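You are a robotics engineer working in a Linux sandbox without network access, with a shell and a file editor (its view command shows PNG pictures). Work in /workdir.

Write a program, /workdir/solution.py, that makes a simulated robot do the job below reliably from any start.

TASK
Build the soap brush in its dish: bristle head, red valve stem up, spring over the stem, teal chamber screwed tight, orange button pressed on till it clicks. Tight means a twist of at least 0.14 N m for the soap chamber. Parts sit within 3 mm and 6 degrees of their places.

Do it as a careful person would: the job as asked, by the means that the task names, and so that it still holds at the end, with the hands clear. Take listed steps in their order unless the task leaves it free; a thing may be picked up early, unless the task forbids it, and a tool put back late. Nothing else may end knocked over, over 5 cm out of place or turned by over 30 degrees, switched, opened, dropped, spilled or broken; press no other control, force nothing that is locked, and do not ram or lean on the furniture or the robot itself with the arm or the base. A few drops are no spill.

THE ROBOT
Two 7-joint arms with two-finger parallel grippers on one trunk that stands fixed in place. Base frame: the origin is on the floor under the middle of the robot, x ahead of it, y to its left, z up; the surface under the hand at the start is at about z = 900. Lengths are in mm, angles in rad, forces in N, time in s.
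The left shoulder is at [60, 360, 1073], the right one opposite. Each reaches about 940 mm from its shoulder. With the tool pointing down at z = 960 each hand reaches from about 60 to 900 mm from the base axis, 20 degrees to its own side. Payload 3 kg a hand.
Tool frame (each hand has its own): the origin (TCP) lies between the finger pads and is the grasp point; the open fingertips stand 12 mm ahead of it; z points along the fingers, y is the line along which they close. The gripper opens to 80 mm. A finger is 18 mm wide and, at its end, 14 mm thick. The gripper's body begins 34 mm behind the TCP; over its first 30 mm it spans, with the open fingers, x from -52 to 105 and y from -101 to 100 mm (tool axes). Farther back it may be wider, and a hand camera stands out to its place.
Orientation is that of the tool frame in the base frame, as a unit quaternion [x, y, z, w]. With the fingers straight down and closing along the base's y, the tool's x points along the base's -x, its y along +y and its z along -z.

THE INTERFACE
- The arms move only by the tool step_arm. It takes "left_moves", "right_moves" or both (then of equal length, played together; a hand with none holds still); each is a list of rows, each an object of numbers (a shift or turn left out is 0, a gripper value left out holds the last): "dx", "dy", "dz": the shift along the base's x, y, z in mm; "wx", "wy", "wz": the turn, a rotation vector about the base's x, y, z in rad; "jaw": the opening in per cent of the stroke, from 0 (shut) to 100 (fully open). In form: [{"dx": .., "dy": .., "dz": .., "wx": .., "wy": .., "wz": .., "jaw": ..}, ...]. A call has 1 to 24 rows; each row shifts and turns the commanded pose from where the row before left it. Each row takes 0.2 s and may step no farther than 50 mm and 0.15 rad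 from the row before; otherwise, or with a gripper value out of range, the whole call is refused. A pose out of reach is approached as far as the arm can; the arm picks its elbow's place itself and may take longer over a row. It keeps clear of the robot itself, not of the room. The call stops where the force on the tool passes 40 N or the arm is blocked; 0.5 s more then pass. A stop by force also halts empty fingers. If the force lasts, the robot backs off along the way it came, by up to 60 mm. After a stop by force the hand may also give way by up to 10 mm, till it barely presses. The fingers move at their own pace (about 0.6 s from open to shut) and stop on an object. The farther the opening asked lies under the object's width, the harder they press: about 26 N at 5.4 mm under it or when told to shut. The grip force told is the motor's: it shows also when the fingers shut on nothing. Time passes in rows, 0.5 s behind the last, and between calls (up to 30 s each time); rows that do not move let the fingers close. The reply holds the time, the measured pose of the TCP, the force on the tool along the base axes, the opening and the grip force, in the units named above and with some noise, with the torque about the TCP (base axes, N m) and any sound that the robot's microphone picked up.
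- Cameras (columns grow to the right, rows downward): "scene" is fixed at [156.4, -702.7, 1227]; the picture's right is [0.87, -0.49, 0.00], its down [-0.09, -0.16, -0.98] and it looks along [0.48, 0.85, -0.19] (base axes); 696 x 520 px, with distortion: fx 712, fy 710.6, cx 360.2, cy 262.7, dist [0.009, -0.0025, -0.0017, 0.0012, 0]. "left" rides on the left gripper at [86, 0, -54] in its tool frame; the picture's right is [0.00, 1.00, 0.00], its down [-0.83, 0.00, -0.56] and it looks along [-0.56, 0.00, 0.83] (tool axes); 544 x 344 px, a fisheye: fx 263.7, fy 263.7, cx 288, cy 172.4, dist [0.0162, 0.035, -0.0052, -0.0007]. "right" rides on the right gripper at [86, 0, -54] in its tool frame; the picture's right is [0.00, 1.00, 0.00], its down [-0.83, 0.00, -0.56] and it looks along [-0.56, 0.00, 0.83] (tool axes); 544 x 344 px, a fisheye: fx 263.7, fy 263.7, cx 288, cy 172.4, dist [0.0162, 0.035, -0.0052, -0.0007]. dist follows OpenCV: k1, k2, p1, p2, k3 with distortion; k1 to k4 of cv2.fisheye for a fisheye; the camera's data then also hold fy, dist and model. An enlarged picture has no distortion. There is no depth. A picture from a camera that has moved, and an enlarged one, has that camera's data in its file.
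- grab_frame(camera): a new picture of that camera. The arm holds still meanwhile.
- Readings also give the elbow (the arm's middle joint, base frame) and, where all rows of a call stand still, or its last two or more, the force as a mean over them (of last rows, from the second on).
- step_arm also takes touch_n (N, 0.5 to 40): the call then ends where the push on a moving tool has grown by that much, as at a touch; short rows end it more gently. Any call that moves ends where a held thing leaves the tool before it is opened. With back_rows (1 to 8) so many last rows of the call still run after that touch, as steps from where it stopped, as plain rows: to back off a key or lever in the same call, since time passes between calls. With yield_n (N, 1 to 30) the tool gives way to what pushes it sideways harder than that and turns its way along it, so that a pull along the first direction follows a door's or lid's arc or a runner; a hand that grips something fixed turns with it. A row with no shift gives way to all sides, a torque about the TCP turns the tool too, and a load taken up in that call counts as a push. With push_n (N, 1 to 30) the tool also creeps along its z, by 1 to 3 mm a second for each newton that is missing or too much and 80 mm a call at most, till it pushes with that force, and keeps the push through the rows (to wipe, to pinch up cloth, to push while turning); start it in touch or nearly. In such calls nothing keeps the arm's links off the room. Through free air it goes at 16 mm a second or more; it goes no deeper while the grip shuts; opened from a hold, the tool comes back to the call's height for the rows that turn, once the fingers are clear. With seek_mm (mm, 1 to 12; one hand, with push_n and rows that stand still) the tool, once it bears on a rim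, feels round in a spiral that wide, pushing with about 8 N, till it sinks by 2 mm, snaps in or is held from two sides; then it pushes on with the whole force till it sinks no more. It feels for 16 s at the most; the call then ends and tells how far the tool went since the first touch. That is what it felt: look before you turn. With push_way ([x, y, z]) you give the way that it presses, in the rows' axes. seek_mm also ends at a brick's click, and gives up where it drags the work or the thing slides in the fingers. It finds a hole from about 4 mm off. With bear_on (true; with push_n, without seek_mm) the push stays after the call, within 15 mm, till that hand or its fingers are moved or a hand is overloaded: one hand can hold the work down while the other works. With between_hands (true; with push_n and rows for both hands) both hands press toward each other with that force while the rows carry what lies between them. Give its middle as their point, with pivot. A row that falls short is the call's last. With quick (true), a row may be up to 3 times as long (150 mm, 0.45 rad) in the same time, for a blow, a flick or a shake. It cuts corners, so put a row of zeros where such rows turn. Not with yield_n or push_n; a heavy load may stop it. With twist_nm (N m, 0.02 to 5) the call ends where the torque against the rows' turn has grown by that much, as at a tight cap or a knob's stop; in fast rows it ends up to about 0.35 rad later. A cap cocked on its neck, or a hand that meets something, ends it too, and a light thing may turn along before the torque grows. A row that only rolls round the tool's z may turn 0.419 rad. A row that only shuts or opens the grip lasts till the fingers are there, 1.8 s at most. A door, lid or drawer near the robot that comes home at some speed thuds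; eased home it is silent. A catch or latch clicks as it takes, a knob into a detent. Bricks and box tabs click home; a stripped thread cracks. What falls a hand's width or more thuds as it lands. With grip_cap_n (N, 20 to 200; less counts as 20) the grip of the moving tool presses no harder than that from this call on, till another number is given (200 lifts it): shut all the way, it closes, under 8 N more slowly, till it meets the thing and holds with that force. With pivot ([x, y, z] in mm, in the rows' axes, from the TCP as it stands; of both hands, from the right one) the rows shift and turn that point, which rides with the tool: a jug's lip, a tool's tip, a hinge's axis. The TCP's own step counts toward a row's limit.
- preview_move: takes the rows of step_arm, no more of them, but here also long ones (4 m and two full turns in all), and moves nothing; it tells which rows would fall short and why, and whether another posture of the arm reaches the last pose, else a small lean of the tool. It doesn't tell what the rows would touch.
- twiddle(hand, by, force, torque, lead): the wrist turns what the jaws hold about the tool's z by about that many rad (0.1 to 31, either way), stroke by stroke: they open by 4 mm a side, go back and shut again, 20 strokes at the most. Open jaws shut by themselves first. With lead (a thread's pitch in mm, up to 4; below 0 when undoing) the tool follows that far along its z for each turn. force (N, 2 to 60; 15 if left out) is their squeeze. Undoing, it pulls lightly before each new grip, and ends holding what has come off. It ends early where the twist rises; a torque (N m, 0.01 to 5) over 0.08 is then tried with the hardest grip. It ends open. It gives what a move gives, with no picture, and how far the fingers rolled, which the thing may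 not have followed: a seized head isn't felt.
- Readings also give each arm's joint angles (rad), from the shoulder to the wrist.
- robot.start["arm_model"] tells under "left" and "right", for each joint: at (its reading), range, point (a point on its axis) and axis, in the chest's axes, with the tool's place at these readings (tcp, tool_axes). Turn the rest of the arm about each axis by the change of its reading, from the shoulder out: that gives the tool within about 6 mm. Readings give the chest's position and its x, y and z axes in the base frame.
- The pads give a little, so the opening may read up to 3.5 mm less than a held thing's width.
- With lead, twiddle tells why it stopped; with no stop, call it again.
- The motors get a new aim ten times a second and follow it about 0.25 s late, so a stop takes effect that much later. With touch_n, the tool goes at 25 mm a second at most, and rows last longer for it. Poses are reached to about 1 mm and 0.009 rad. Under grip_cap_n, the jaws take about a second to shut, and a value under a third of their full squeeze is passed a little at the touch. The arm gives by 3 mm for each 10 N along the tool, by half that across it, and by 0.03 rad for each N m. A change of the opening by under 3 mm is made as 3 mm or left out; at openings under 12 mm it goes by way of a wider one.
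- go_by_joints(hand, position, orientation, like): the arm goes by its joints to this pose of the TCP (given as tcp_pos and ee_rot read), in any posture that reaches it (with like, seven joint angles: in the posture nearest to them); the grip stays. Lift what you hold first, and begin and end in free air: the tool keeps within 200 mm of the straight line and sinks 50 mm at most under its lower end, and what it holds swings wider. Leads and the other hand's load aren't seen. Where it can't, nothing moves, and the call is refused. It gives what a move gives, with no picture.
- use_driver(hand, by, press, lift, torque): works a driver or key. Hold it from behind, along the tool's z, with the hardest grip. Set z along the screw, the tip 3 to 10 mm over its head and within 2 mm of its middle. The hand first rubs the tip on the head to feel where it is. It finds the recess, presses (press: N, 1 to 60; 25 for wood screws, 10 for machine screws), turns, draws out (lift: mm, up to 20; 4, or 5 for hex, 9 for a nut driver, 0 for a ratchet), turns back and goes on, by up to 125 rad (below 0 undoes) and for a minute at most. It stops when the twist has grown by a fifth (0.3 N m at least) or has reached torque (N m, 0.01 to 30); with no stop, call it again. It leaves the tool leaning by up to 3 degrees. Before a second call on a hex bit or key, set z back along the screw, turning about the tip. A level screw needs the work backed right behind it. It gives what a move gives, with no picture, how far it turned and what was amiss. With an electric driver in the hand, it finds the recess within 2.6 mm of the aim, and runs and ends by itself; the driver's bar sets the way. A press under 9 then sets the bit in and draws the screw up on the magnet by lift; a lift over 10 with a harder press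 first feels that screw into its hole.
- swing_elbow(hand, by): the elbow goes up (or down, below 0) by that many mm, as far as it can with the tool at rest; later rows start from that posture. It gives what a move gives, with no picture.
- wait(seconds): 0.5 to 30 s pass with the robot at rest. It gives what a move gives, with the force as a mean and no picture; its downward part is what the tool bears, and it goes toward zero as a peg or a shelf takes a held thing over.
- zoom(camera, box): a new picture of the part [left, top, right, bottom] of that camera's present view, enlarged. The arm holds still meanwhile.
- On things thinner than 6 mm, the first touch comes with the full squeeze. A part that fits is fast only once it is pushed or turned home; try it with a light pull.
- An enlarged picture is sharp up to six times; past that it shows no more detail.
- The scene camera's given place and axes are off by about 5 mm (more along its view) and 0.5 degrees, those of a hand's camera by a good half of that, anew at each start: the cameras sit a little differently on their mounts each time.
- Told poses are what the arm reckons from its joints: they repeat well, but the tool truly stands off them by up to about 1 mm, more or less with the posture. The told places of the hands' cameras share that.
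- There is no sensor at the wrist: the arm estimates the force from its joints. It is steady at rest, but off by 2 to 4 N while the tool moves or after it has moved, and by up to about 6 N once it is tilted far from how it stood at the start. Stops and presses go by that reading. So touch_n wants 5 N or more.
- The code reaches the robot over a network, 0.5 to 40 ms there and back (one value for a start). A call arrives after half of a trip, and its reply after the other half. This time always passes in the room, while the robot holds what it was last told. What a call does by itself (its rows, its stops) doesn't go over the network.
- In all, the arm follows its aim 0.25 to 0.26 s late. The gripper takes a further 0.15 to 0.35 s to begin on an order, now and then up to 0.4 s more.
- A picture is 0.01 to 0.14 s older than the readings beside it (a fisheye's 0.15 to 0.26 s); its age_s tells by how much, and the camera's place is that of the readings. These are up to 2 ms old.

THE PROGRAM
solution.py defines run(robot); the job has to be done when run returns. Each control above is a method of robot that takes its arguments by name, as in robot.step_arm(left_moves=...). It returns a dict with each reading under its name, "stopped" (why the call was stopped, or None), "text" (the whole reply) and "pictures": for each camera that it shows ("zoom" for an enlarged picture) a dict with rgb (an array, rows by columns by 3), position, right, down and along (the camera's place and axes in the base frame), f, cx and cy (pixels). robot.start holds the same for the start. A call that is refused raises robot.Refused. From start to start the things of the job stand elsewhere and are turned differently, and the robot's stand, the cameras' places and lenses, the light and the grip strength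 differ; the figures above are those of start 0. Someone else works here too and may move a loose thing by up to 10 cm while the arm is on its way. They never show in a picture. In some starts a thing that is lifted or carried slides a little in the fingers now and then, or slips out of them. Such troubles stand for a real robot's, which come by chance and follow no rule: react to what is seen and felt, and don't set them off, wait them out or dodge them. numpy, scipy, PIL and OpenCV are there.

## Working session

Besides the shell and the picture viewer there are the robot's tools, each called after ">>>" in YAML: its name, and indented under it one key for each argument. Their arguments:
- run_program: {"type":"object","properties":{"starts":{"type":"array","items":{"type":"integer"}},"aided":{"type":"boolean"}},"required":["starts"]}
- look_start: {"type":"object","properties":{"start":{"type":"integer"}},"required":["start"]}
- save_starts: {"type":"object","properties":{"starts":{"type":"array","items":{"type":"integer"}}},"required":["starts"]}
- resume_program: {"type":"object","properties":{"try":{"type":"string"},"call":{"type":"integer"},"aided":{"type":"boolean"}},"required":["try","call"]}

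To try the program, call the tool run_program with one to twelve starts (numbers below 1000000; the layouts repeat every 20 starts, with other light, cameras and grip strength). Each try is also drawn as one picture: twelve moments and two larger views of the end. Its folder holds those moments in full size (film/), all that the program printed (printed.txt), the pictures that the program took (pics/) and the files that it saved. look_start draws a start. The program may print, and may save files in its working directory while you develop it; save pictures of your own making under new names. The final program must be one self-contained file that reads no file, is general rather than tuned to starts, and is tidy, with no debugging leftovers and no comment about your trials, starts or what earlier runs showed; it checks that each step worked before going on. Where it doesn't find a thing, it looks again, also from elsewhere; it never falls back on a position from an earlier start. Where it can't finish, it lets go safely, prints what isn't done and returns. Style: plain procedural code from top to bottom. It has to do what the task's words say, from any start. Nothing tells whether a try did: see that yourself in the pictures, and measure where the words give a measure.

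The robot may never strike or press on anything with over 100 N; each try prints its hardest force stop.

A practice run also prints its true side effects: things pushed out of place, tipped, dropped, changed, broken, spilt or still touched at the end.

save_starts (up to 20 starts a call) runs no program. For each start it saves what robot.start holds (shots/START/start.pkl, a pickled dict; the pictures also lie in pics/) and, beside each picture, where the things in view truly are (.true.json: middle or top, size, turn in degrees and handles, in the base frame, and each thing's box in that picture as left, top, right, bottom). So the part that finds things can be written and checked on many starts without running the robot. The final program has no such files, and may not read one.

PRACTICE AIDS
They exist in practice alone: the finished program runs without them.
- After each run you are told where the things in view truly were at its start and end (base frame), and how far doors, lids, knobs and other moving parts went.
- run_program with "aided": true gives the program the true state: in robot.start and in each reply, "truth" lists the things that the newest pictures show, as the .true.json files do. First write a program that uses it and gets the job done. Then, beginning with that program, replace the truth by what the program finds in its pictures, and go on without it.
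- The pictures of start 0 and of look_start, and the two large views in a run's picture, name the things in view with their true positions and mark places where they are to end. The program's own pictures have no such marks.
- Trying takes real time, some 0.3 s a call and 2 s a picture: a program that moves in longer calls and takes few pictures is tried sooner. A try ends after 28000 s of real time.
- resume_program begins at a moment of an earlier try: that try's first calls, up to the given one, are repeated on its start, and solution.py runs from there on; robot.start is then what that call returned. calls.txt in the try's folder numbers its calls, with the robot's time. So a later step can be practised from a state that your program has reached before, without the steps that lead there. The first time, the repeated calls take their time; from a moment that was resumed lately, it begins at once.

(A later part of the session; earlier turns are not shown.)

```bash
cd /workdir && sed -n 1,420p solution.py
```

```text
"""Builds the soap brush in its dish: head, valve, spring, chamber (screwed tight) and button.

Every part is round, so it is found and measured by fitting its known outline to the sharp edges in
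enlarged pictures of the hands' cameras. Lengths are in mm; a pose is a 4 x 4 matrix whose origin is
the middle of the part's foot and whose z is the part's axis.
"""
import cv2
import numpy as np
from scipy.spatial import cKDTree
from scipy.spatial.transform import Rotation as Rot

TABLE = 900.0
UP = np.array([0.0, 0.0, 1.0])
SIDE = {'left': 1, 'right': -1}
MOUNT_AXES = np.array([[0, 1, 0], [-0.829, 0, -0.5592], [-0.5592, 0, 0.829]])
MOUNT_PLACE = np.array([86.0, 0.0, -54.0])

# Profiles as (radius, height over the foot, kind of edge), from the foot outward and up.
HIDDEN, SHARP, SMOOTH = 0, 1, 2
SHAPES = {
    'dish': [(0, 0, 0), (34, 0, 0), (43.1, 16, 1), (39, 16, 1), (30.5, 5, 1), (0, 5, 0)],
    'head': [(0, 0, 0), (27.9, 0, 0), (25, 21, 0), (27.05, 21, 1), (27.05, 33, 1), (26.2, 34.3, 1),
             (17.75, 34.3, 0), (17.75, 44.55, 1), (16.55, 46, 1), (10.85, 46, 1), (9.4, 44.4, 1), (9.4, 34, 0),
             (0, 34, 0)],
    'valve': [(0, 0, 0), (8, 0, 0), (8.85, 0.85, 1), (8.85, 18, 1), (4, 18, 1), (4.05, 41.9, 2), (2.5, 44, 1),
              (0, 44, 0)],
    'spring': [(5.6, 0, 0), (7.2, 0, 0), (7.2, 24, 0), (5.6, 24, 0)],
    'chamber': [(19, 0, 0), (25.95, 0.2, 1), (26.05, 39.9, 1), (23.55, 46.9, 2), (20.05, 52, 1), (15.1, 52, 1),
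                (14, 50.4, 1), (14, 40, 0), (19, 30, 0)],
    'button': [(0, 0, 0), (13, 0, 1), (13, 5.9, 0), (20.05, 5.9, 1), (20.05, 15.9, 2), (16.1, 20.9, 2), (9, 23, 2),
               (0, 23.5, 2)],
}
COILS, WIRE_RADIUS = 6, 0.8
RADIUS = {name: max(r for r, _, _ in shape) for name, shape in SHAPES.items()}
HEIGHT = {name: max(z for _, z, _ in shape) for name, shape in SHAPES.items()}
TINT_HEIGHT = dict(dish=5, head=30, bristles=4, valve=12, spring=12, chamber=20, button=12)

# The share of each part's outline that usually lies on sharp edges. The quality of a fit is measured against
# that; FAIR is enough for it to count, SURE puts it beyond doubt.
USUAL_FIT = dict(dish=0.6, head=0.48, valve=0.56, spring=0.44, chamber=0.56, button=0.72)
FAIR, SURE = 0.48, 0.8

# For each part: what it goes on, its foot's height over the counter there, and how it is gripped.
BASE = dict(head='dish', valve='head', spring='valve', chamber='head', button='chamber')
SEAT = dict(head=5, valve=39, spring=57, chamber=45, button=86)
GRIP_HEIGHT = dict(head=34, valve=35, spring=21, chamber=29, button=19)
GRIP_WIDTH = dict(head=54, valve=8, spring=15, chamber=52, button=40)
OPENING = dict(head=74, valve=28, spring=24, chamber=72, button=54)
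THREAD_TURNS, THREAD_PITCH = 2, 3.0

now = {}        # the robot and its latest readings
aim = {}        # each hand's commanded pose
offsets = {}    # how far each hand's camera sits from its told place, in tool axes
places = {}     # each part's pose
views = {}      # the picture in which it was last seen
tops = []       # the heights to which parts at rest have reached
vacated = []    # places on the counter from which an upright part was taken
missing = {}    # for each part that has to be searched for, where to begin
misses = []     # where a part was expected and not seen, as (name, place)
barred = []     # turns of the hand that did not work out, as (name of the part worked at, yaw)
load = {}       # the part that is being carried: its name, hand, pose in the tool, and where to set it down
built = []      # the parts that sit in the dish
stray = [0, 0]  # how far the spring, which has some play on the stem, stands off the chamber's axis
done = set()    # 'tight' once the chamber is, 'clicked' once the button has


class Trouble(Exception):
    """A step did not work out and has to be tried anew."""


# ---------------------------------------------------------------- geometry

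def pose_at(place, turn=None):
    pose = np.eye(4)
    pose[:3, 3] = place
    if turn is not None:
        pose[:3, :3] = turn.as_matrix()
    return pose


def turn_of(pose):
    return Rot.from_matrix(pose[:3, :3])


def into(pose, points):
    return (points - pose[:3, 3]) @ pose[:3, :3]


def out_of(pose, points):
    return points @ pose[:3, :3].T + pose[:3, 3]


def nudged(pose, change, height):
    """The pose shifted, and turned about the point at that height on its axis, in the base's axes."""
    middle = out_of(pose, height * UP)
    return pose_at(middle + change[:3], Rot.from_rotvec(change[3:])) @ pose_at(-middle) @ pose


def raised(pose, height):
    return pose_at((height - pose[2, 3]) * UP) @ pose


def apart(a, b):
    return np.hypot(*(a[:2, 3] - b[:2, 3]))


def tilt_of(pose):
    return np.degrees(np.arccos(np.clip(pose[2, 2], -1, 1)))


def lying(pose):
    return 45 < tilt_of(pose) < 135


def wrapped(angle):
    return (angle + np.pi) % (2 * np.pi) - np.pi


def grid(*spans):
    """All points of a regular grid; each of its axes is given as (half span, step)."""
    axes = [np.linspace(-half, half, 2 * int(half / step) + 1) for half, step in spans]
    return np.stack(np.meshgrid(*axes), -1).reshape(-1, len(spans))


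def solid_table(shape):
    table = np.zeros((560, 460), np.uint8)
    corners = np.array([(r, z) for r, z, _ in shape]) * 10 + [0, 10]
    cv2.fillPoly(table, [corners.round().astype(np.int32)], 1)
    return cv2.erode(table, np.ones((3, 3), np.uint8)).astype(bool)


SOLIDS = {name: solid_table(shape) for name, shape in SHAPES.items()}
MOUNT = pose_at(MOUNT_PLACE, Rot.from_matrix(MOUNT_AXES.T))


def inside(name, pose, points):
    p = into(pose, points)
    r = np.minimum(np.hypot(p[..., 0], p[..., 1]) * 10, 459).astype(int)
    return SOLIDS[name][np.clip(p[..., 2] * 10 + 10, 0, 559).astype(int), r]


def skin(name, pose):
    """Points all over a part."""
    a = np.linspace(0, 2 * np.pi, 16, endpoint=False)
    return out_of(pose, np.vstack([np.c_[r * np.cos(a), r * np.sin(a), z + 0 * a] for r, z, _ in SHAPES[name]]))


def bottom_of(name, pose):
    return skin(name, pose)[:, 2].min()


def grounded(name, pose):
    return pose_at((TABLE - bottom_of(name, pose)) * UP) @ pose


def top_of(names):
    return max(skin(name, places[name])[:, 2].max() for name in names)


def fingertips(opening):
    tips = grid((9, 4.5), (7, 3.5), (0, 1)) + [0, opening / 2 + 7, 12]
    return np.vstack([tips, tips * [1, -1, 1]])


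def underside():
    """Points on the side of the gripper's body and of its camera that faces the work."""
    row = grid((0, 1), (20, 10), (0, 1))
    return np.vstack([grid((20, 20), (100, 20), (0, 1)) + [0, 0, -34], row + [-53, 0, -42], row + [105, 0, -44]])


def hand_boxes(opening):
    """The corners of boxes round one finger, its link, the gripper's body, its fittings and the wrist."""
    jaw = opening / 2
    return np.array([[(-9, jaw + 0.8, -12), (9, jaw + 15, 12)], [(-11, jaw + 4, -34), (11, jaw + 28, -8)],
                     [(-20, -1, -55), (20, 101, -34)], [(-30, -1, -110), (30, 101, -55)],
                     [(-53, -1, -95), (112, 26, -43)], [(-60, -1, -270), (60, 60, -110)]])


def hand_gap(tool, opening, points):
    """How near the hand comes to any of these points."""
    p = into(tool, points)
    p[:, 1] = abs(p[:, 1])
    return min(np.maximum(low - p, p - high).max(1).min() for low, high in hand_boxes(opening))


# ---------------------------------------------------------------- seeing

def read_picture(raw, hand):
    """A picture with its sharp edges and with the poses of its camera and tool."""
    image = np.sqrt(raw['rgb'].astype(np.float32) + 6)
    slopes = []
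    for width in (0.9, 2.5):
        soft = cv2.GaussianBlur(image, (0, 0), width)
        slopes.append((cv2.Sobel(soft, cv2.CV_32F, 1, 0) + 1j * cv2.Sobel(soft, cv2.CV_32F, 0, 1)) / 8)
    fine, coarse = (np.linalg.norm(s, axis=2).astype(np.float32) for s in slopes)
    angle = np.angle((slopes[0] ** 2).sum(2)).astype(np.float32)
    v, u = np.indices(fine.shape, np.float32)
    du, dv = np.cos(angle / 2), np.sin(angle / 2)
    ahead, behind = (cv2.remap(fine, u + k * du, v + k * dv, cv2.INTER_LINEAR) for k in (1, -1))
    sharp = np.maximum(fine - 1.25 * coarse, 0)
    grain = 3 * np.percentile(fine, 20) + 0.02
    weight = ((fine >= ahead) & (fine > behind)) * sharp ** 2 / (sharp ** 2 + grain ** 2)
    weight[:3] = weight[-3:] = weight[:, :3] = weight[:, -3:] = 0
    strong = weight > 0.3
    shift = (ahead - behind)[strong] / (2 * (2 * fine - ahead - behind)[strong])
    edges = np.c_[u[strong] + shift * du[strong], v[strong] + shift * dv[strong],
                  3 * np.cos(angle[strong]), 3 * np.sin(angle[strong])]
    turn = Rot.from_matrix(np.array([raw['right'], raw['down'], raw['along']]).T)
    camera = pose_at(now[hand + '_tcp_pos'] + turn.apply(MOUNT_AXES @ (MOUNT_PLACE + offsets.get(hand, 0))), turn)
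    return dict(rgb=raw['rgb'], f=float(raw['f']), centre=(float(raw['cx']), float(raw['cy'])), camera=camera,
                tool=tool_pose(hand), opening=now[hand + '_opening'], holding=load.get('name'),
                slack=0 if hand in offsets else 11,
                field=np.dstack([weight * np.cos(angle), weight * np.sin(angle)]).astype(np.float32),
                edges=edges, weights=weight[strong], tree=cKDTree(edges), cache={})


def project(pic, points):
    p = into(pic['camera'], points)
    return pic['centre'] + pic['f'] * p[..., :2] / np.maximum(p[..., 2:], 1)


def in_view(pic, points):
    pixels = project(pic, points)
    return ((pixels > 3) & (pixels < np.array(pic['rgb'].shape[1::-1]) - 4)).all(-1)


def values_at(pic, image, points):
    shown = in_view(pic, points)
    u, v = (project(pic, points) * shown[:, None]).astype(int).T
    return image[v, u] * shown


def behind_hand(pic, points):
    rays = into(pic['tool'], points) - MOUNT_PLACE
    rays[:, 1] = abs(rays[:, 1])
    crossings = (hand_boxes(pic['opening'])[:4, ..., None] - MOUNT_PLACE[:, None]) / (rays.T + 1e-9)
    enter, leave = crossings.min(1).max(1), crossings.max(1).min(1)
    return ((0 < enter) & (enter < np.minimum(leave, 1))).any(0)


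def tint(pic, name):
    """Where the picture has the part's colour (for the spring: its dense, glinting edges), from 0 to 1."""
    r, g, b = np.moveaxis(cv2.blur(pic['rgb'], (3, 3)).astype(np.float32) + 5, 2, 0)
    if name == 'spring':
        contrast = cv2.morphologyEx(np.sqrt(g), cv2.MORPH_GRADIENT, np.ones((15, 15), np.uint8))
        mask = (cv2.blur(np.linalg.norm(pic['field'], axis=2), (15, 15)) > 0.09) & (contrast > 2.5)
    elif name == 'valve':
        mask = (r > 1.35 * g) & (r > 1.3 * b) & (g < 1.5 * b)
    elif name == 'button':
        mask = (r > 1.1 * g) & (g > 1.25 * b)
    elif name == 'chamber':
        mask = (g > 1.4 * r) & (b > 1.4 * r)
    elif name == 'bristles':
        mask = cv2.dilate(np.uint8((g > 50) & (r < 1.25 * g) & (r > 1.1 * b) & (g > 1.1 * b)), np.ones((5, 5)))
    else:
        mask = (g > 50) & (r > 0.65 * g) & (r < 1.2 * g) & (b > 0.7 * g)
    return cv2.blur(mask.astype(np.float32), (7, 7))


def wire_outline(eye, spacing):
    """Both edges of the spring's wire: on its near side, and all round the closed end that faces the eye."""
    radius, ends = RADIUS['spring'] - WIRE_RADIUS, [WIRE_RADIUS, HEIGHT['spring'] - WIRE_RADIUS]
    turn = np.arange(-1, COILS + 1, spacing / (2 * np.pi * radius))
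    angle = 2 * np.pi * turn
    wire = np.c_[radius * np.cos(angle), radius * np.sin(angle), np.interp(turn, [0, COILS], ends)]
    ways, rays = np.gradient(wire, axis=0) / spacing, eye - wire
    across = np.cross(ways, rays)
    across *= WIRE_RADIUS / np.linalg.norm(across, axis=1, keepdims=True)
    seen = ((wire * rays)[:, :2].sum(1) > 0) | ((turn > COILS) if rays[-1, 2] > 0 else (turn < 0) & (eye[2] < 0))
    return np.vstack([(wire + across)[seen], (wire - across)[seen]]), np.vstack([ways[seen]] * 2)


def outline(name, eye, spacing):
    """Points and directions of the edges that a part shows to an eye, all in the part's own frame."""
    if name == 'spring':
        return wire_outline(eye, spacing)
    shape = np.array(SHAPES[name], float)
    away, side = np.hypot(*eye[:2]) + 1e-6, np.arctan2(eye[1], eye[0])
    normals = np.diff(shape[:, 1::-1], axis=0) * [1, -1]
    lines = []
    for k, (r, z, kind) in enumerate(shape):
        if kind == HIDDEN or r == 0:
            continue
        a = side + np.linspace(0, 2 * np.pi, int(2 * np.pi * r / spacing) + 4, endpoint=False)
        if kind == SMOOTH:
            facing = normals[k - 1:k + 1] @ [away * np.cos(a - side) - r, np.full_like(a, eye[2] - z)]
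            a = a[facing[0] * facing[1] < 0]
        lines.append(np.c_[r * np.cos(a), r * np.sin(a), z + 0 * a, -np.sin(a), np.cos(a), 0 * a])
        if shape[k + 1, 2] == HIDDEN or normals[k, 0] <= 0:
            continue
        graze = (r - normals[k, 1] * (eye[2] - z) / normals[k, 0]) / away
        if abs(graze) < 1:
            for a in side + np.arccos(graze) * np.array([1, -1]):
                start, end = np.c_[shape[k:k + 2, :1] * [np.cos(a), np.sin(a)], shape[k:k + 2, 1]]
                length = np.linalg.norm(end - start)
                count = int(length / spacing + 0.5)
                t = (np.arange(count)[:, None] + 0.5) / max(count, 1)
                lines.append(np.c_[start + t * (end - start), 0 * t + (end - start) / length])
    lines = np.vstack(lines)
    return lines[:, :3], lines[:, 3:]


def seen_outline(pic, name, pose, spacing):
    """The points of a part's outline that nothing hides, and the outline's normals in the picture."""
    eye = pic['camera'][:3, 3]
    points, ways = outline(name, into(pose, eye), spacing)
    points, ways = out_of(pose, points), ways @ pose[:3, :3].T
    rays = (eye - points) / np.linalg.norm(eye - points, axis=1, keepdims=True)
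    steps = np.r_[np.arange(0.7, 6, 0.6), np.arange(6, 60, 2.0), np.arange(60, 150, 4.0)]
    seen = in_view(pic, points) & ~behind_hand(pic, points)
    for other, other_pose in {**places, name: pose}.items():
        if np.linalg.norm(other_pose[:3, 3] - pose[:3, 3]) < 170 and not name == other == 'spring':
            seen &= ~inside(other, other_pose, points + steps[:, None, None] * rays).any(0)
    if name == pic['holding'] == 'button':
        # The button is soft, and as narrow as the grip makes it.
        across = pic['tool'][:3, 1]
        points -= np.outer((points - pose[:3, 3]) @ across, across) * (1 - (pic['opening'] + 1.2) / GRIP_WIDTH[name])
    along = project(pic, points + 0.01 * ways) - project(pic, points)
    normals = along[:, ::-1] * [1, -1] / (np.linalg.norm(along, axis=1, keepdims=True) + 1e-12)
    return points[seen], normals[seen]


def coloured(pic, name, pose):
    """Whether the part's colour shows beside its outline."""
    points, _ = seen_outline(pic, name, pose, 1.0)
    return values_at(pic, cv2.dilate(tint(pic, name), np.ones((9, 9))), points).sum() > 0.3 * len(points)


def doubled(normals):
    """Directions with their angles doubled, so that opposite ones are alike."""
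    return np.c_[normals[:, 0] ** 2 - normals[:, 1] ** 2, 2 * normals[:, 0] * normals[:, 1]]


def best_of(fits):
    return max(fits, key=lambda fit: fit[1])


def spins(name, pose):
    """The pose turned about its own axis, which matters for the spring alone."""
    return [pose @ pose_at(0, Rot.from_euler('z', angle)) for angle in np.arange(6 if name == 'spring' else 1) * 1.05]


def slide(pic, name, poses, shifts, blur):
    """The pose and shift that together lay the outline best on edges of like direction, and the score."""
    if blur not in pic['cache']:
        field = cv2.GaussianBlur(pic['field'], (0, 0), blur) * blur * 2.5
        pic['cache'][blur] = field / np.maximum(np.linalg.norm(field, axis=2, keepdims=True), 1)
    fits, moves = [(poses[0], 0.0)], (shifts @ pic['camera'][:3, :3]).T.astype(np.float32)
    for pose in poses:
        points, normals = seen_outline(pic, name, pose, min(blur, RADIUS[name] / 4))
        if len(points) > 15:
            x, y, z = into(pic['camera'], points).T.astype(np.float32)[:, None] + moves[..., None]
            u, v = x * pic['f'] / z + pic['centre'][0], y * pic['f'] / z + pic['centre'][1]
            found = cv2.remap(pic['cache'][blur], u, v, cv2.INTER_LINEAR)
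            scores = found.reshape(len(shifts), -1) @ doubled(normals).ravel().astype(np.float32)
            fits.append((pose_at(shifts[scores.argmax()]) @ pose, scores.max() / np.sqrt(len(points))))
    return best_of(fits)


def refine(pic, name, pose, shifts, turns=()):
    """Fits a pose to the edges by blending in these shifts and turns, each of a likely size; gives its quality too."""
    turns = [*turns, 0.3 * pose[:3, 2] * (name == 'spring')]
    changes = np.array([[*shift, 0, 0, 0] for shift in shifts] + [[0, 0, 0, *turn] for turn in turns])
    amounts, middle = np.zeros(len(changes)), HEIGHT[name] / 2
    for reach in (2.5, 2.0, 1.5, 1.2, 1.2):
        trial = nudged(pose, amounts @ changes, middle)
        points, normals = seen_outline(pic, name, trial, 1.0)
        if len(points) < 3.5 * RADIUS[name]:
            return pose, 0.0
        own, pixels = into(trial, points), project(pic, points)
        distance, nearest = pic['tree'].query(np.c_[pixels, 3 * doubled(normals)])
        trust = pic['weights'][nearest] * np.exp(-0.5 * (distance / reach) ** 2)
        errors = ((pic['edges'][nearest, :2] - pixels) * normals).sum(1)
        moved = [out_of(nudged(pose, amounts @ changes + change / 1000, middle), own) for change in changes]
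        slopes = 1000 * ((project(pic, np.array(moved)) - pixels) * normals).sum(2)
        amounts += np.linalg.solve(slopes * trust @ slopes.T + np.eye(len(amounts)), slopes * trust @ errors - amounts)
    # Edges that all run one way, as those of furniture do, prove nothing.
    variety = 1 - np.linalg.norm(trust @ doubled(normals)) / (trust.sum() + 1e-9)
    return nudged(pose, amounts @ changes, middle), trust.mean() / USUAL_FIT[name] * min(variety / 0.15, 1)


def sight_axes(pic, name, pose):
    """Two directions across the line of sight to a part, and the one along it."""
    ray = out_of(pose, HEIGHT[name] / 2 * UP) - pic['camera'][:3, 3]
    ray /= np.linalg.norm(ray)
    down = np.cross(ray, pic['camera'][:3, 0])
    down /= np.linalg.norm(down)
    return np.array([np.cross(down, ray), down, ray])


def fit_near(pic, name, guess, span, rise=0.0):
    """Fits a part within span of the guess and within rise of its height; one that lies may have turned too."""
    pose, axes = guess, sight_axes(pic, name, guess) if rise else np.eye(3)
    for blur, across, along, turn in ((3.0, (span, 0.75), (1.3 * rise, 2), (0.27, 0.09)),
                                      (1.2, (1.2, 0.24), (min(rise, 2), 0.5), (0.05, 0.025))):
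        starts = [nudged(spun, np.r_[0, 0, 0, angle * UP], HEIGHT[name] / 2)
                  for spun in spins(name, pose) for angle in (grid(turn)[:, 0] if lying(guess) else [0])]
        pose, _ = slide(pic, name, starts, grid(across, across, along) @ axes, blur)
    return refine(pic, name, pose, np.diag([2, 2, rise]), [0.1 * UP * lying(guess)])


def fit_resting(pic, name, guess, span, rise=0.0):
    """Fits a part at about the height of the guess or, failing that, at another one above the counter."""
    fits = [fit_near(pic, name, guess, span, rise + pic['slack'])]
    if 0.15 < fits[0][1] < SURE:
        pose, quality = fit_near(pic, name, fits[0][0], 5, rise=16)
        if -4 - pic['slack'] < bottom_of(name, pose) - TABLE < max(bottom_of(name, guess) - TABLE, 10) + 16:
            fits.append((pose, quality - 0.12))
    return best_of(fits)


def fit_askew(pic, name, guess):
    """Fits a part near its seat, where it may also sit too high or tilted."""
    fits, rough = [fit_resting(pic, name, guess, 9)], []
    most, axes = 1.12 if name == 'valve' else 0.7, sight_axes(pic, name, guess)
    for tilt in grid((most, 0.139), (most, 0.139)) if fits[0][1] < SURE else []:
        start = nudged(guess, np.r_[0, 0, 3 + 12 * np.linalg.norm(tilt), tilt, 0], 0)
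        # Seen end on, the spring's coils would fit any ring.
        if np.linalg.norm(tilt) < 1.04 * most and (name != 'spring' or -start[:3, 2] @ axes[2] < 0.88):
            rough.append(slide(pic, name, spins(name, start), grid((11, 1), (11, 1), (10, 2.5)) @ axes, 4.0))
```

```bash
cd /workdir && sed -n 420,830p solution.py
```

```text
            rough.append(slide(pic, name, spins(name, start), grid((11, 1), (11, 1), (10, 2.5)) @ axes, 4.0))
    for start, _ in sorted(rough, key=lambda fit: -fit[1])[:12]:
        pose, _ = fit_near(pic, name, start, 2, rise=5)
        pose, quality = refine(pic, name, pose, 2 * np.eye(3), 0.05 * np.eye(3)[:2])
        fits.append((pose, quality - 0.12))
    pose, quality = best_of(fits)
    return pose, quality * coloured(pic, name, pose)


def fit_held(pic, name, guess):
    """Fits the part in the fingers, which may have slid or turned since it was last seen."""
    x, y, z = pic['tool'][:3, :3].T
    sinking = guess[:3, 2] if abs(guess[:3, 2] @ z) > 0.7 else z
    pose, _ = slide(pic, name, spins(name, guess), grid((0.7, 0.35), (1.4, 0.35)) @ [y, sinking], 2.0)
    pose, quality = refine(pic, name, pose, [0.5 * y, 0.5 * sinking])
    if quality > 0.65 and np.linalg.norm((pose - guess)[:3, 3]) < 1.3:
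        return pose, quality
    fits, usual = [(pose, quality)], len(seen_outline(pic, name, guess, 1.0)[0]) + 1
    for swing in np.radians(np.arange(-28, 29, 4)):
        pose = nudged(guess, np.r_[-4 * UP, swing * y], into(guess, pic['tool'][:3, 3])[2])
        pose, _ = slide(pic, name, spins(name, pose), grid((9, 0.7), (0.7, 0.7), (12, 0.7)) @ [x, y, z], 3.0)
        pose, quality = refine(pic, name, pose, [x, y, z], [0.01 * x, 0.03 * y])
        shown = min(len(seen_outline(pic, name, pose, 1.0)[0]) / usual, 1)
        fits.append((pose, quality * np.sqrt(shown) - 0.08 - 0.2 * abs(swing)))
    return best_of(fits)


def rests(name, toppled):
    """The poses in which a part can rest on the counter, with its middle over the origin."""
    turns = [(0, 0)]
    if toppled and name != 'dish':
        turns += [(90, heading) for heading in range(0, 180 if name == 'spring' else 360, 12)]
    if toppled and name == 'head':
        turns += [(129, heading) for heading in range(0, 360, 12)]
    if toppled and name in ('head', 'chamber', 'button'):
        turns += [(180, 0)]
    turns = [Rot.from_euler('yz', turn, degrees=True) for turn in turns]
    return [grounded(name, pose_at(0, turn) @ pose_at(-HEIGHT[name] / 2 * UP)) for turn in turns]


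def spot(pic, name, toppled):
    """The likeliest pose of a part that rests on the counter, anywhere in the picture, and its quality."""
    step, colours = max(1.5, RADIUS[name] / 12), {kind: tint(pic, kind) for kind in (name, 'bristles')}
    spots = grid((520, step), (520, step), (0, 1)) + pic['camera'][:3, 3] * [1, 1, 0]
    spots = spots[spots[:, 0] > 180]
    for corner in grid((RADIUS[name], RADIUS[name]), (RADIUS[name], RADIUS[name]), (0, 1))[::2]:
        spots = spots[in_view(pic, spots + 0.7 * corner + (TABLE + 10) * UP)]
    for other, pose in places.items():
        if other not in built and other != load.get('name'):
            spots = spots[np.hypot(*(spots - out_of(pose, HEIGHT[other] / 2 * UP))[:, :2].T) > RADIUS[other]]
    wrong = [np.hypot(*(spots - place)[:, :2].T) < 15 for other, place in misses if other == name]
    spots = spots[sum(wrong, np.zeros(len(spots))) < 2]
    found = []
    for rest in rests(name, toppled):
        kind = 'bristles' if name == 'head' and tilt_of(rest) > 45 else name
        likely = spots[values_at(pic, colours[kind], spots + out_of(rest, TINT_HEIGHT[kind] * UP)) > 0.5]
        tiles = np.round(likely[:, :2] / 50) @ [1000, 1]
        for tile in np.unique(tiles):
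            chosen = likely[tiles == tile]
            found.append(slide(pic, name, [pose_at(chosen.mean(0)) @ rest], chosen - chosen.mean(0), 1.4 * step))
    found.sort(key=lambda fit: -fit[1])
    fits = [((None, 0.0), 0.0)]
    for guess, _ in found[:6 if toppled else 3]:
        pose, quality = fit_resting(pic, name, guess, 3)
        shown = in_view(pic, skin(name, pose)) & ~behind_hand(pic, skin(name, pose))
        if shown.mean() > 0.8 and coloured(pic, name, pose):
            # Of two poses that fit alike, the one that explains more edges is the likelier.
            fits.append(((pose, quality), quality * np.sqrt(len(seen_outline(pic, name, pose, 1.0)[0]))))
    return best_of(fits)[0]


# ---------------------------------------------------------------- moving

def call(name, **arguments):
    """Calls the robot, and keeps track of the readings, of the button's click and of the part that is carried."""
    reply = getattr(now['robot'], name)(**arguments)
    now.update(reply)
    if 'tight' in done and 'snap' in str(reply.get('heard')):
        done.add('clicked')
    if load:
        places[load['name']] = tool_pose(load['hand']) @ load['held']
        if now[load['hand'] + '_opening'] < 3 or 'left the tool' in str(reply.get('stopped')):
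            dropped = load['name']
            load.clear()
            forget(dropped)
            raise Trouble(f'the {dropped} slipped out of the fingers')
    return reply


def tool_pose(hand):
    return pose_at(now[hand + '_tcp_pos'], Rot.from_quat(now[hand + '_ee_rot']))


def tool_turn(yaw, lean=0.0):
    """Fingers down, the camera looking along yaw, and the fingers leaning that way by lean."""
    return Rot.from_euler('ZY', [yaw, -lean]) * Rot.from_quat([0, 1, 0, 0])


def shoulder(hand):
    return np.array([60.0, 360.0 * SIDE[hand], 1073.0])


def bearing(hand, place):
    x, y, _ = place - shoulder(hand)
    return np.arctan2(y, x)


def middle_yaw(hand, place):
    """The yaw at which the last joint is in the middle of its range."""
    return bearing(hand, place) - SIDE[hand] * np.pi / 4


def yaw_of(hand, tool):
    middle = middle_yaw(hand, tool[:3, 3])
    return middle + wrapped(np.arctan2(-tool[0, 1], tool[1, 1]) - middle)


def stretch(hand, tool):
    """The distance from shoulder to wrist at this pose of the tool; the straight arm spans 719."""
    flange = tool[:3, 3] - 207 * tool[:3, 2] - shoulder(hand)
    along = flange @ tool[:3, 2]
    return np.hypot(along, np.linalg.norm(flange - along * tool[:3, 2]) - 88)


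def play(hand, rows, **options):
    """Plays the rows; returns why they were stopped, or None."""
    try:
        for first in range(0, len(rows), 24):
            stopped = call('step_arm', **{hand + '_moves': rows[first:first + 24]}, **options)['stopped']
            if stopped:
                break
    finally:
        aim[hand] = tool_pose(hand)
    return stopped


def move(hand, goal, step=30.0, touch=None):
    """Moves the tool straight to the goal. With touch, it may end at a touch and tells whether it did."""
    start = aim[hand]
    yaws = yaw_of(hand, start), yaw_of(hand, goal)
    leans = [Rot.from_euler('z', -yaw) * turn_of(pose) for yaw, pose in zip(yaws, (start, goal))]
    lean, shift = (leans[1] * leans[0].inv()).as_rotvec(), goal[:3, 3] - start[:3, 3]
    count = int(max(np.linalg.norm(shift) / step, np.hypot(yaws[1] - yaws[0], np.linalg.norm(lean)) / 0.14)) + 1
    turns = [Rot.from_euler('z', yaws[0] + t * (yaws[1] - yaws[0])) * Rot.from_rotvec(t * lean) * leans[0]
             for t in np.linspace(0, 1, count + 1)]
    rows = [dict(zip(('dx', 'dy', 'dz', 'wx', 'wy', 'wz'), np.r_[shift / count, (b * a.inv()).as_rotvec()].tolist()))
            for a, b in zip(turns, turns[1:])]
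    stopped = play(hand, rows, touch_n=touch) if touch else play(hand, rows + [{}, {}])
    if touch and stopped and 'as was asked' in stopped:
        return True
    short = goal[:3, 3] - aim[hand][:3, 3]
    if stopped or np.linalg.norm(short) > 6:
        raise Trouble(f'the {hand} hand did not get there ({stopped or "out of reach"})')
    aim[hand] = pose_at(-short / 2) @ goal
    return False


def set_jaw(hand, opening):
    if abs(now[hand + '_opening'] - opening) > 3:
        call('step_arm', **{hand + '_moves': [dict(jaw=opening / 0.8)]})


def clear_level(hand, tool):
    """The height at which the tool, so turned, takes itself and its load over the tops of all parts."""
    points = [fingertips(80), underside()]
    if load.get('hand') == hand:
        points.append(skin(load['name'], load['held']))
    return max([TABLE + HEIGHT['chamber']] + tops) + 14 - (np.vstack(points) @ tool[2, :3]).min()


def lift_clear(hand):
    level = clear_level(hand, aim[hand])
    if aim[hand][2, 3] < level - 2:
        move(hand, raised(aim[hand], level))


def travel(hand, goal):
    """Goes to the goal, or as low over it as clears the tops of all parts, with the other hand out of the way."""
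    other = 'left' if hand == 'right' else 'right'
    park = pose_at([380, 440 * SIDE[other], 1220], tool_turn(0))
    if apart(aim[other], park) > 20:
        lift_clear(other)
        move(other, park, step=45)
    level = max(clear_level(hand, aim[hand]), clear_level(hand, goal))
    if aim[hand][2, 3] < level - 2:
        move(hand, raised(aim[hand], level))
    if (turn_of(aim[hand]).inv() * turn_of(goal)).magnitude() > 0.6:
        # A hand that leans far cannot be swung about freely, so it goes upright in between.
        for end in [pose for pose in (aim[hand], goal) if tilt_of(pose) < 135]:
            move(hand, pose_at([*end[:2, 3], level], tool_turn(yaw_of(hand, end))))
    move(hand, raised(goal, max(goal[2, 3], level)))


def snap(hand, points, margin):
    """An enlarged picture of these points and of a margin round them, from the hand's fisheye camera."""
    lens = now['robot'].start['pictures'][hand]
    x, y, z = into(tool_pose(hand) @ MOUNT, np.vstack([points + margin * way for way in [*np.eye(3), *-np.eye(3)]])).T
    off_axis = np.hypot(x, y) + 1e-9
    angle = np.minimum(np.arctan2(off_axis, z), 1.3)
    bent = angle * np.polyval([*lens['dist'][::-1], 1], angle ** 2)
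    pixels = np.c_[x, y] * (lens['f'] * bent / off_axis)[:, None] + [lens['cx'], lens['cy']]
    size = np.array(lens['rgb'].shape[1::-1])
    half = int(np.clip(np.ptp(pixels, axis=0).max() / 2, 55, 125))
    middle = np.clip((pixels.min(0) + pixels.max(0)) / 2, half, size - half).astype(int)
    reply = call('zoom', camera=hand, box=np.r_[middle - half, middle + half].tolist())
    return read_picture(reply['pictures']['zoom'], hand)


# ---------------------------------------------------------------- finding

def handiest(place, height):
    """The hand at work, unless the other one reaches over that place much better."""
    over = raised(pose_at(place, tool_turn(0)), height)
    return load.get('hand') or min(SIDE, key=lambda h: max(stretch(h, over), 660) + 20 * (aim[h][2, 3] > 1200))


def lookout(hand, place, swing, height, back=0.0):
    """A pose in reach from which the hand's camera looks at the place; swing turns it off the arm's direction."""
    yaw = bearing(hand, place) + SIDE[hand] * swing
    tool = raised(pose_at(place - back * np.array([np.cos(yaw), np.sin(yaw), 0]), tool_turn(yaw)), height)
    while stretch(hand, tool) > 700:
        toward = (shoulder(hand) - tool[:3, 3]) * [1, 1, 0]
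        tool = pose_at(5 * toward / np.linalg.norm(toward)) @ tool
    return tool


def over_brush(hand, swing):
    return lookout(hand, places['dish'][:3, 3], swing, max(TABLE + 100, max(tops) + 28))


def note_place(name, pose, pic):
    """Keeps a part's new pose; if the dish has been moved, whatever is built in it has gone along."""
    if name == 'dish' and built and apart(pose, places['head']) > 9:
        shift = (pose - places['head'])[:3, 3] * [1, 1, 0]
        places.update({other: pose_at(shift) @ places[other] for other in built})
    places[name], views[name] = pose, pic
    tops.append(top_of([name]))
    missing.pop(name, None)


def forget(name):
    missing[name] = out_of(places.pop(name), HEIGHT[name] / 2 * UP) * [1, 1, 0] + TABLE * UP


def miss(name):
    """Forgets a loose part's place and notes it, so that a thing which only looks like the part is passed over."""
    if name not in built:
        forget(name)
        misses.append((name, missing[name]))


def work_area():
    return raised(np.mean([*places.values(), *vacated], axis=0), TABLE)


def patches(hand, around):
    """Enlarged pictures of the counter that together fill the camera's view, beginning around this place."""
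    camera = tool_pose(hand) @ MOUNT
    rays = (turn_of(camera) * Rot.from_rotvec(grid((0.36, 0.36), (0.72, 0.36), (0, 1)))).apply(UP)
    middles = camera[:3, 3] + rays * (TABLE - camera[2, 3]) / rays[:, 2:]
    for middle in sorted(middles, key=lambda middle: np.linalg.norm(middle - around)):
        if np.linalg.norm(middle - around) < 450:
            yield snap(hand, middle[None], 0.36 * np.linalg.norm(middle - camera[:3, 3]))


def note_sighting(name, sightings):
    pose, _, pic = best_of(sightings)
    note_place(name, grounded(name, pose) if bottom_of(name, pose) < TABLE + 3 + pic['slack'] else pose, pic)


def search():
    """Searches the counter from several sides, till each missing part is seen beyond doubt or from two of them."""
    around, sightings = np.mean(list(missing.values()), axis=0), {name: [] for name in missing}
    hand = handiest(around, TABLE + 100)
    set_jaw(hand, 80)
    for sweep, swing in enumerate((0, -1.5, 1.1, -0.3, -2.7)):
        if places and (sweep > 2 or any(name not in views for name in missing)):
            around = work_area()[:3, 3]
        travel(hand, lookout(hand, around, swing, TABLE + 240, back=110 * max(np.cos(swing), 0)))
        for pic in patches(hand, around):
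            for name in list(missing):
                pose, quality = spot(pic, name, toppled=name in views or sweep > 2)
                if quality > 0.55:
                    alike = [seen for seen in sightings[name]
                             if apart(seen[0], pose) < 15 and apart(seen[2]['camera'], pic['camera']) > 30]
                    sightings[name].append((pose, quality, pic))
                    if quality > SURE or alike:
                        note_sighting(name, alike + [(pose, quality, pic)])
            if not missing:
                return
    for name in [name for name in missing if sightings[name]]:
        note_sighting(name, sightings[name])
    if missing:
        misses.clear()
        raise Trouble('cannot see the ' + ', '.join(missing))


def look_at(hand, name, rise=0.0):
    """Measures a resting part from where the hand is."""
    pic = snap(hand, skin(name, places[name]), 24 if name not in built else 12)
    pose, quality = fit_resting(pic, name, places[name], 15, rise)
    if quality < FAIR:
        miss(name)
        barred.append((name, yaw_of(hand, aim[hand])))
        raise Trouble(f'the {name} is not where it was seen')
    note_place(name, pose, pic)


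def calibrate(hand):
    """Finds the camera's true place on the hand: seen from all sides, the dish has to stay where it is."""
    if hand in offsets:
        return
    rows, seen = [], []
    for swing in (0.7, -0.7, -2.0):
        travel(hand, over_brush(hand, swing))
        look_at(hand, 'dish')
        rows.append(np.c_[np.eye(3)[:, :2], -views['dish']['tool'][:3, :3]])
        seen.append(places['dish'][:3, 3] - TABLE * UP)
        places['dish'] = raised(places['dish'], TABLE)
    rows, seen = np.vstack(rows), np.concatenate(seen)
    answer = np.linalg.lstsq(rows, seen, rcond=None)[0]
    if abs(rows @ answer - seen).max() > 1.0:
        raise Trouble('the dish moved while it was being measured')
    offsets[hand] = answer[2:]
    places['dish'] = pose_at([*answer[:2], TABLE])


def go_over_brush():
    """Brings a hand over the dish, to look at the brush or to work on it; gives that hand."""
    hand = handiest(places['dish'][:3, 3], TABLE + 110)
    calibrate(hand)
    goal = over_brush(hand, 0)
    if np.linalg.norm((goal - aim[hand])[:3, 3]) > 15 or tilt_of(aim[hand]) < 170:
        travel(hand, goal)
    return hand


def seat_of(name):
    return pose_at([*places[BASE[name]][:2, 3], TABLE + SEAT[name]])


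def examine(hand, name):
    """Looks, from up to three sides, whether the part is seated in the brush, sits askew there or is gone."""
    seat, fits = seat_of(name), []
    for swing in (0, -1.4, 0.9):
        if swing:
            travel(hand, over_brush(hand, swing))
        pic = snap(hand, skin(name, seat), 19)
        fits.append((*fit_askew(pic, name, places[name] if name in built else seat), pic))
        if fits[-1][1] > SURE:
            break
    pose, quality, pic = best_of(fits)
    if quality > FAIR:
        note_place(name, pose, pic)
        if tilt_of(pose) < 5 and apart(pose, seat) < (7 if name == 'head' else 3) and pose[2, 3] < seat[2, 3] + 3:
            if name not in built:
                built.append(name)
            return True
    # Parts that are fastened to each other stay together, whether they are seen or not.
    if ('clicked' if name == 'button' else 'tight') not in done:
        while name in built[:-1]:
            forget(built.pop())
        if name in built:
            built.pop()
        if quality <= FAIR and name in places:
            forget(name)
    return False


def review():
    """Looks whether a part that was lost near the brush has fallen into it, and goes over what has been built."""
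    lost = [name for name in list(BASE)[len(built):][:1]
            if name in missing and apart(pose_at(missing[name]), places['dish']) < 90]
    tops.extend(TABLE + SEAT[name] + HEIGHT[name] + 8 for name in lost)
    hand = go_over_brush()
    look_at(hand, 'dish')
    for name in lost:
        examine(hand, name)
    covered = 'chamber' in places and apart(places['chamber'], places['dish']) < 25
    for name in list(built):
        if not (covered and name in ('valve', 'spring')) and not examine(hand, name):
            break


# ---------------------------------------------------------------- handling

def clutter(name, tool):
    """How much of the counter under the lowest parts of the hand looks bright, as things lying there do."""
    pic, share = views[name], 0.0
    if 'bright' not in pic:
        green = cv2.medianBlur(pic['rgb'][..., 1], 9)
        pic['bright'] = cv2.dilate((green > 1.3 * np.percentile(green, 30) + 30).astype(np.uint8), None)
    for points in (fingertips(OPENING[name] + 6), underside()):
        points = out_of(tool, points)
        points = points[points[:, 2] < TABLE + 22] * [1, 1, 0]
        if len(points):
            share += np.mean([values_at(pic, pic['bright'], points + (TABLE + z) * UP) for z in (4, 18)])
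    return share


def strain(hand, tool, opening, beside):
    """How ill a pose suits the arm and the parts around it, other than those it works beside; 100 won't do."""
    others = [skin(other, pose) for other, pose in places.items() if other not in beside and apart(pose, tool) < 330]
    gap = hand_gap(tool, opening, np.vstack(others)) if others else np.inf
    low = out_of(tool, underside())[:, 2].min() - TABLE
    far = max(stretch(hand, tool), stretch(hand, pose_at(50 * UP) @ tool))
    yaw = yaw_of(hand, tool)
    cost = 100 * (far > 708 or gap < 2 or low < 6 or abs(yaw - middle_yaw(hand, tool[:3, 3])) > 2.7)
    cost += max(far - 670, 0) / 8 + max(14 - gap, 0) + 0.6 * max(26 - low, 0)
    cost += sum(5 * np.cos(yaw - bad) ** 2 for other, bad in barred if other == beside[0])
    if tilt_of(tool) > 135:
```

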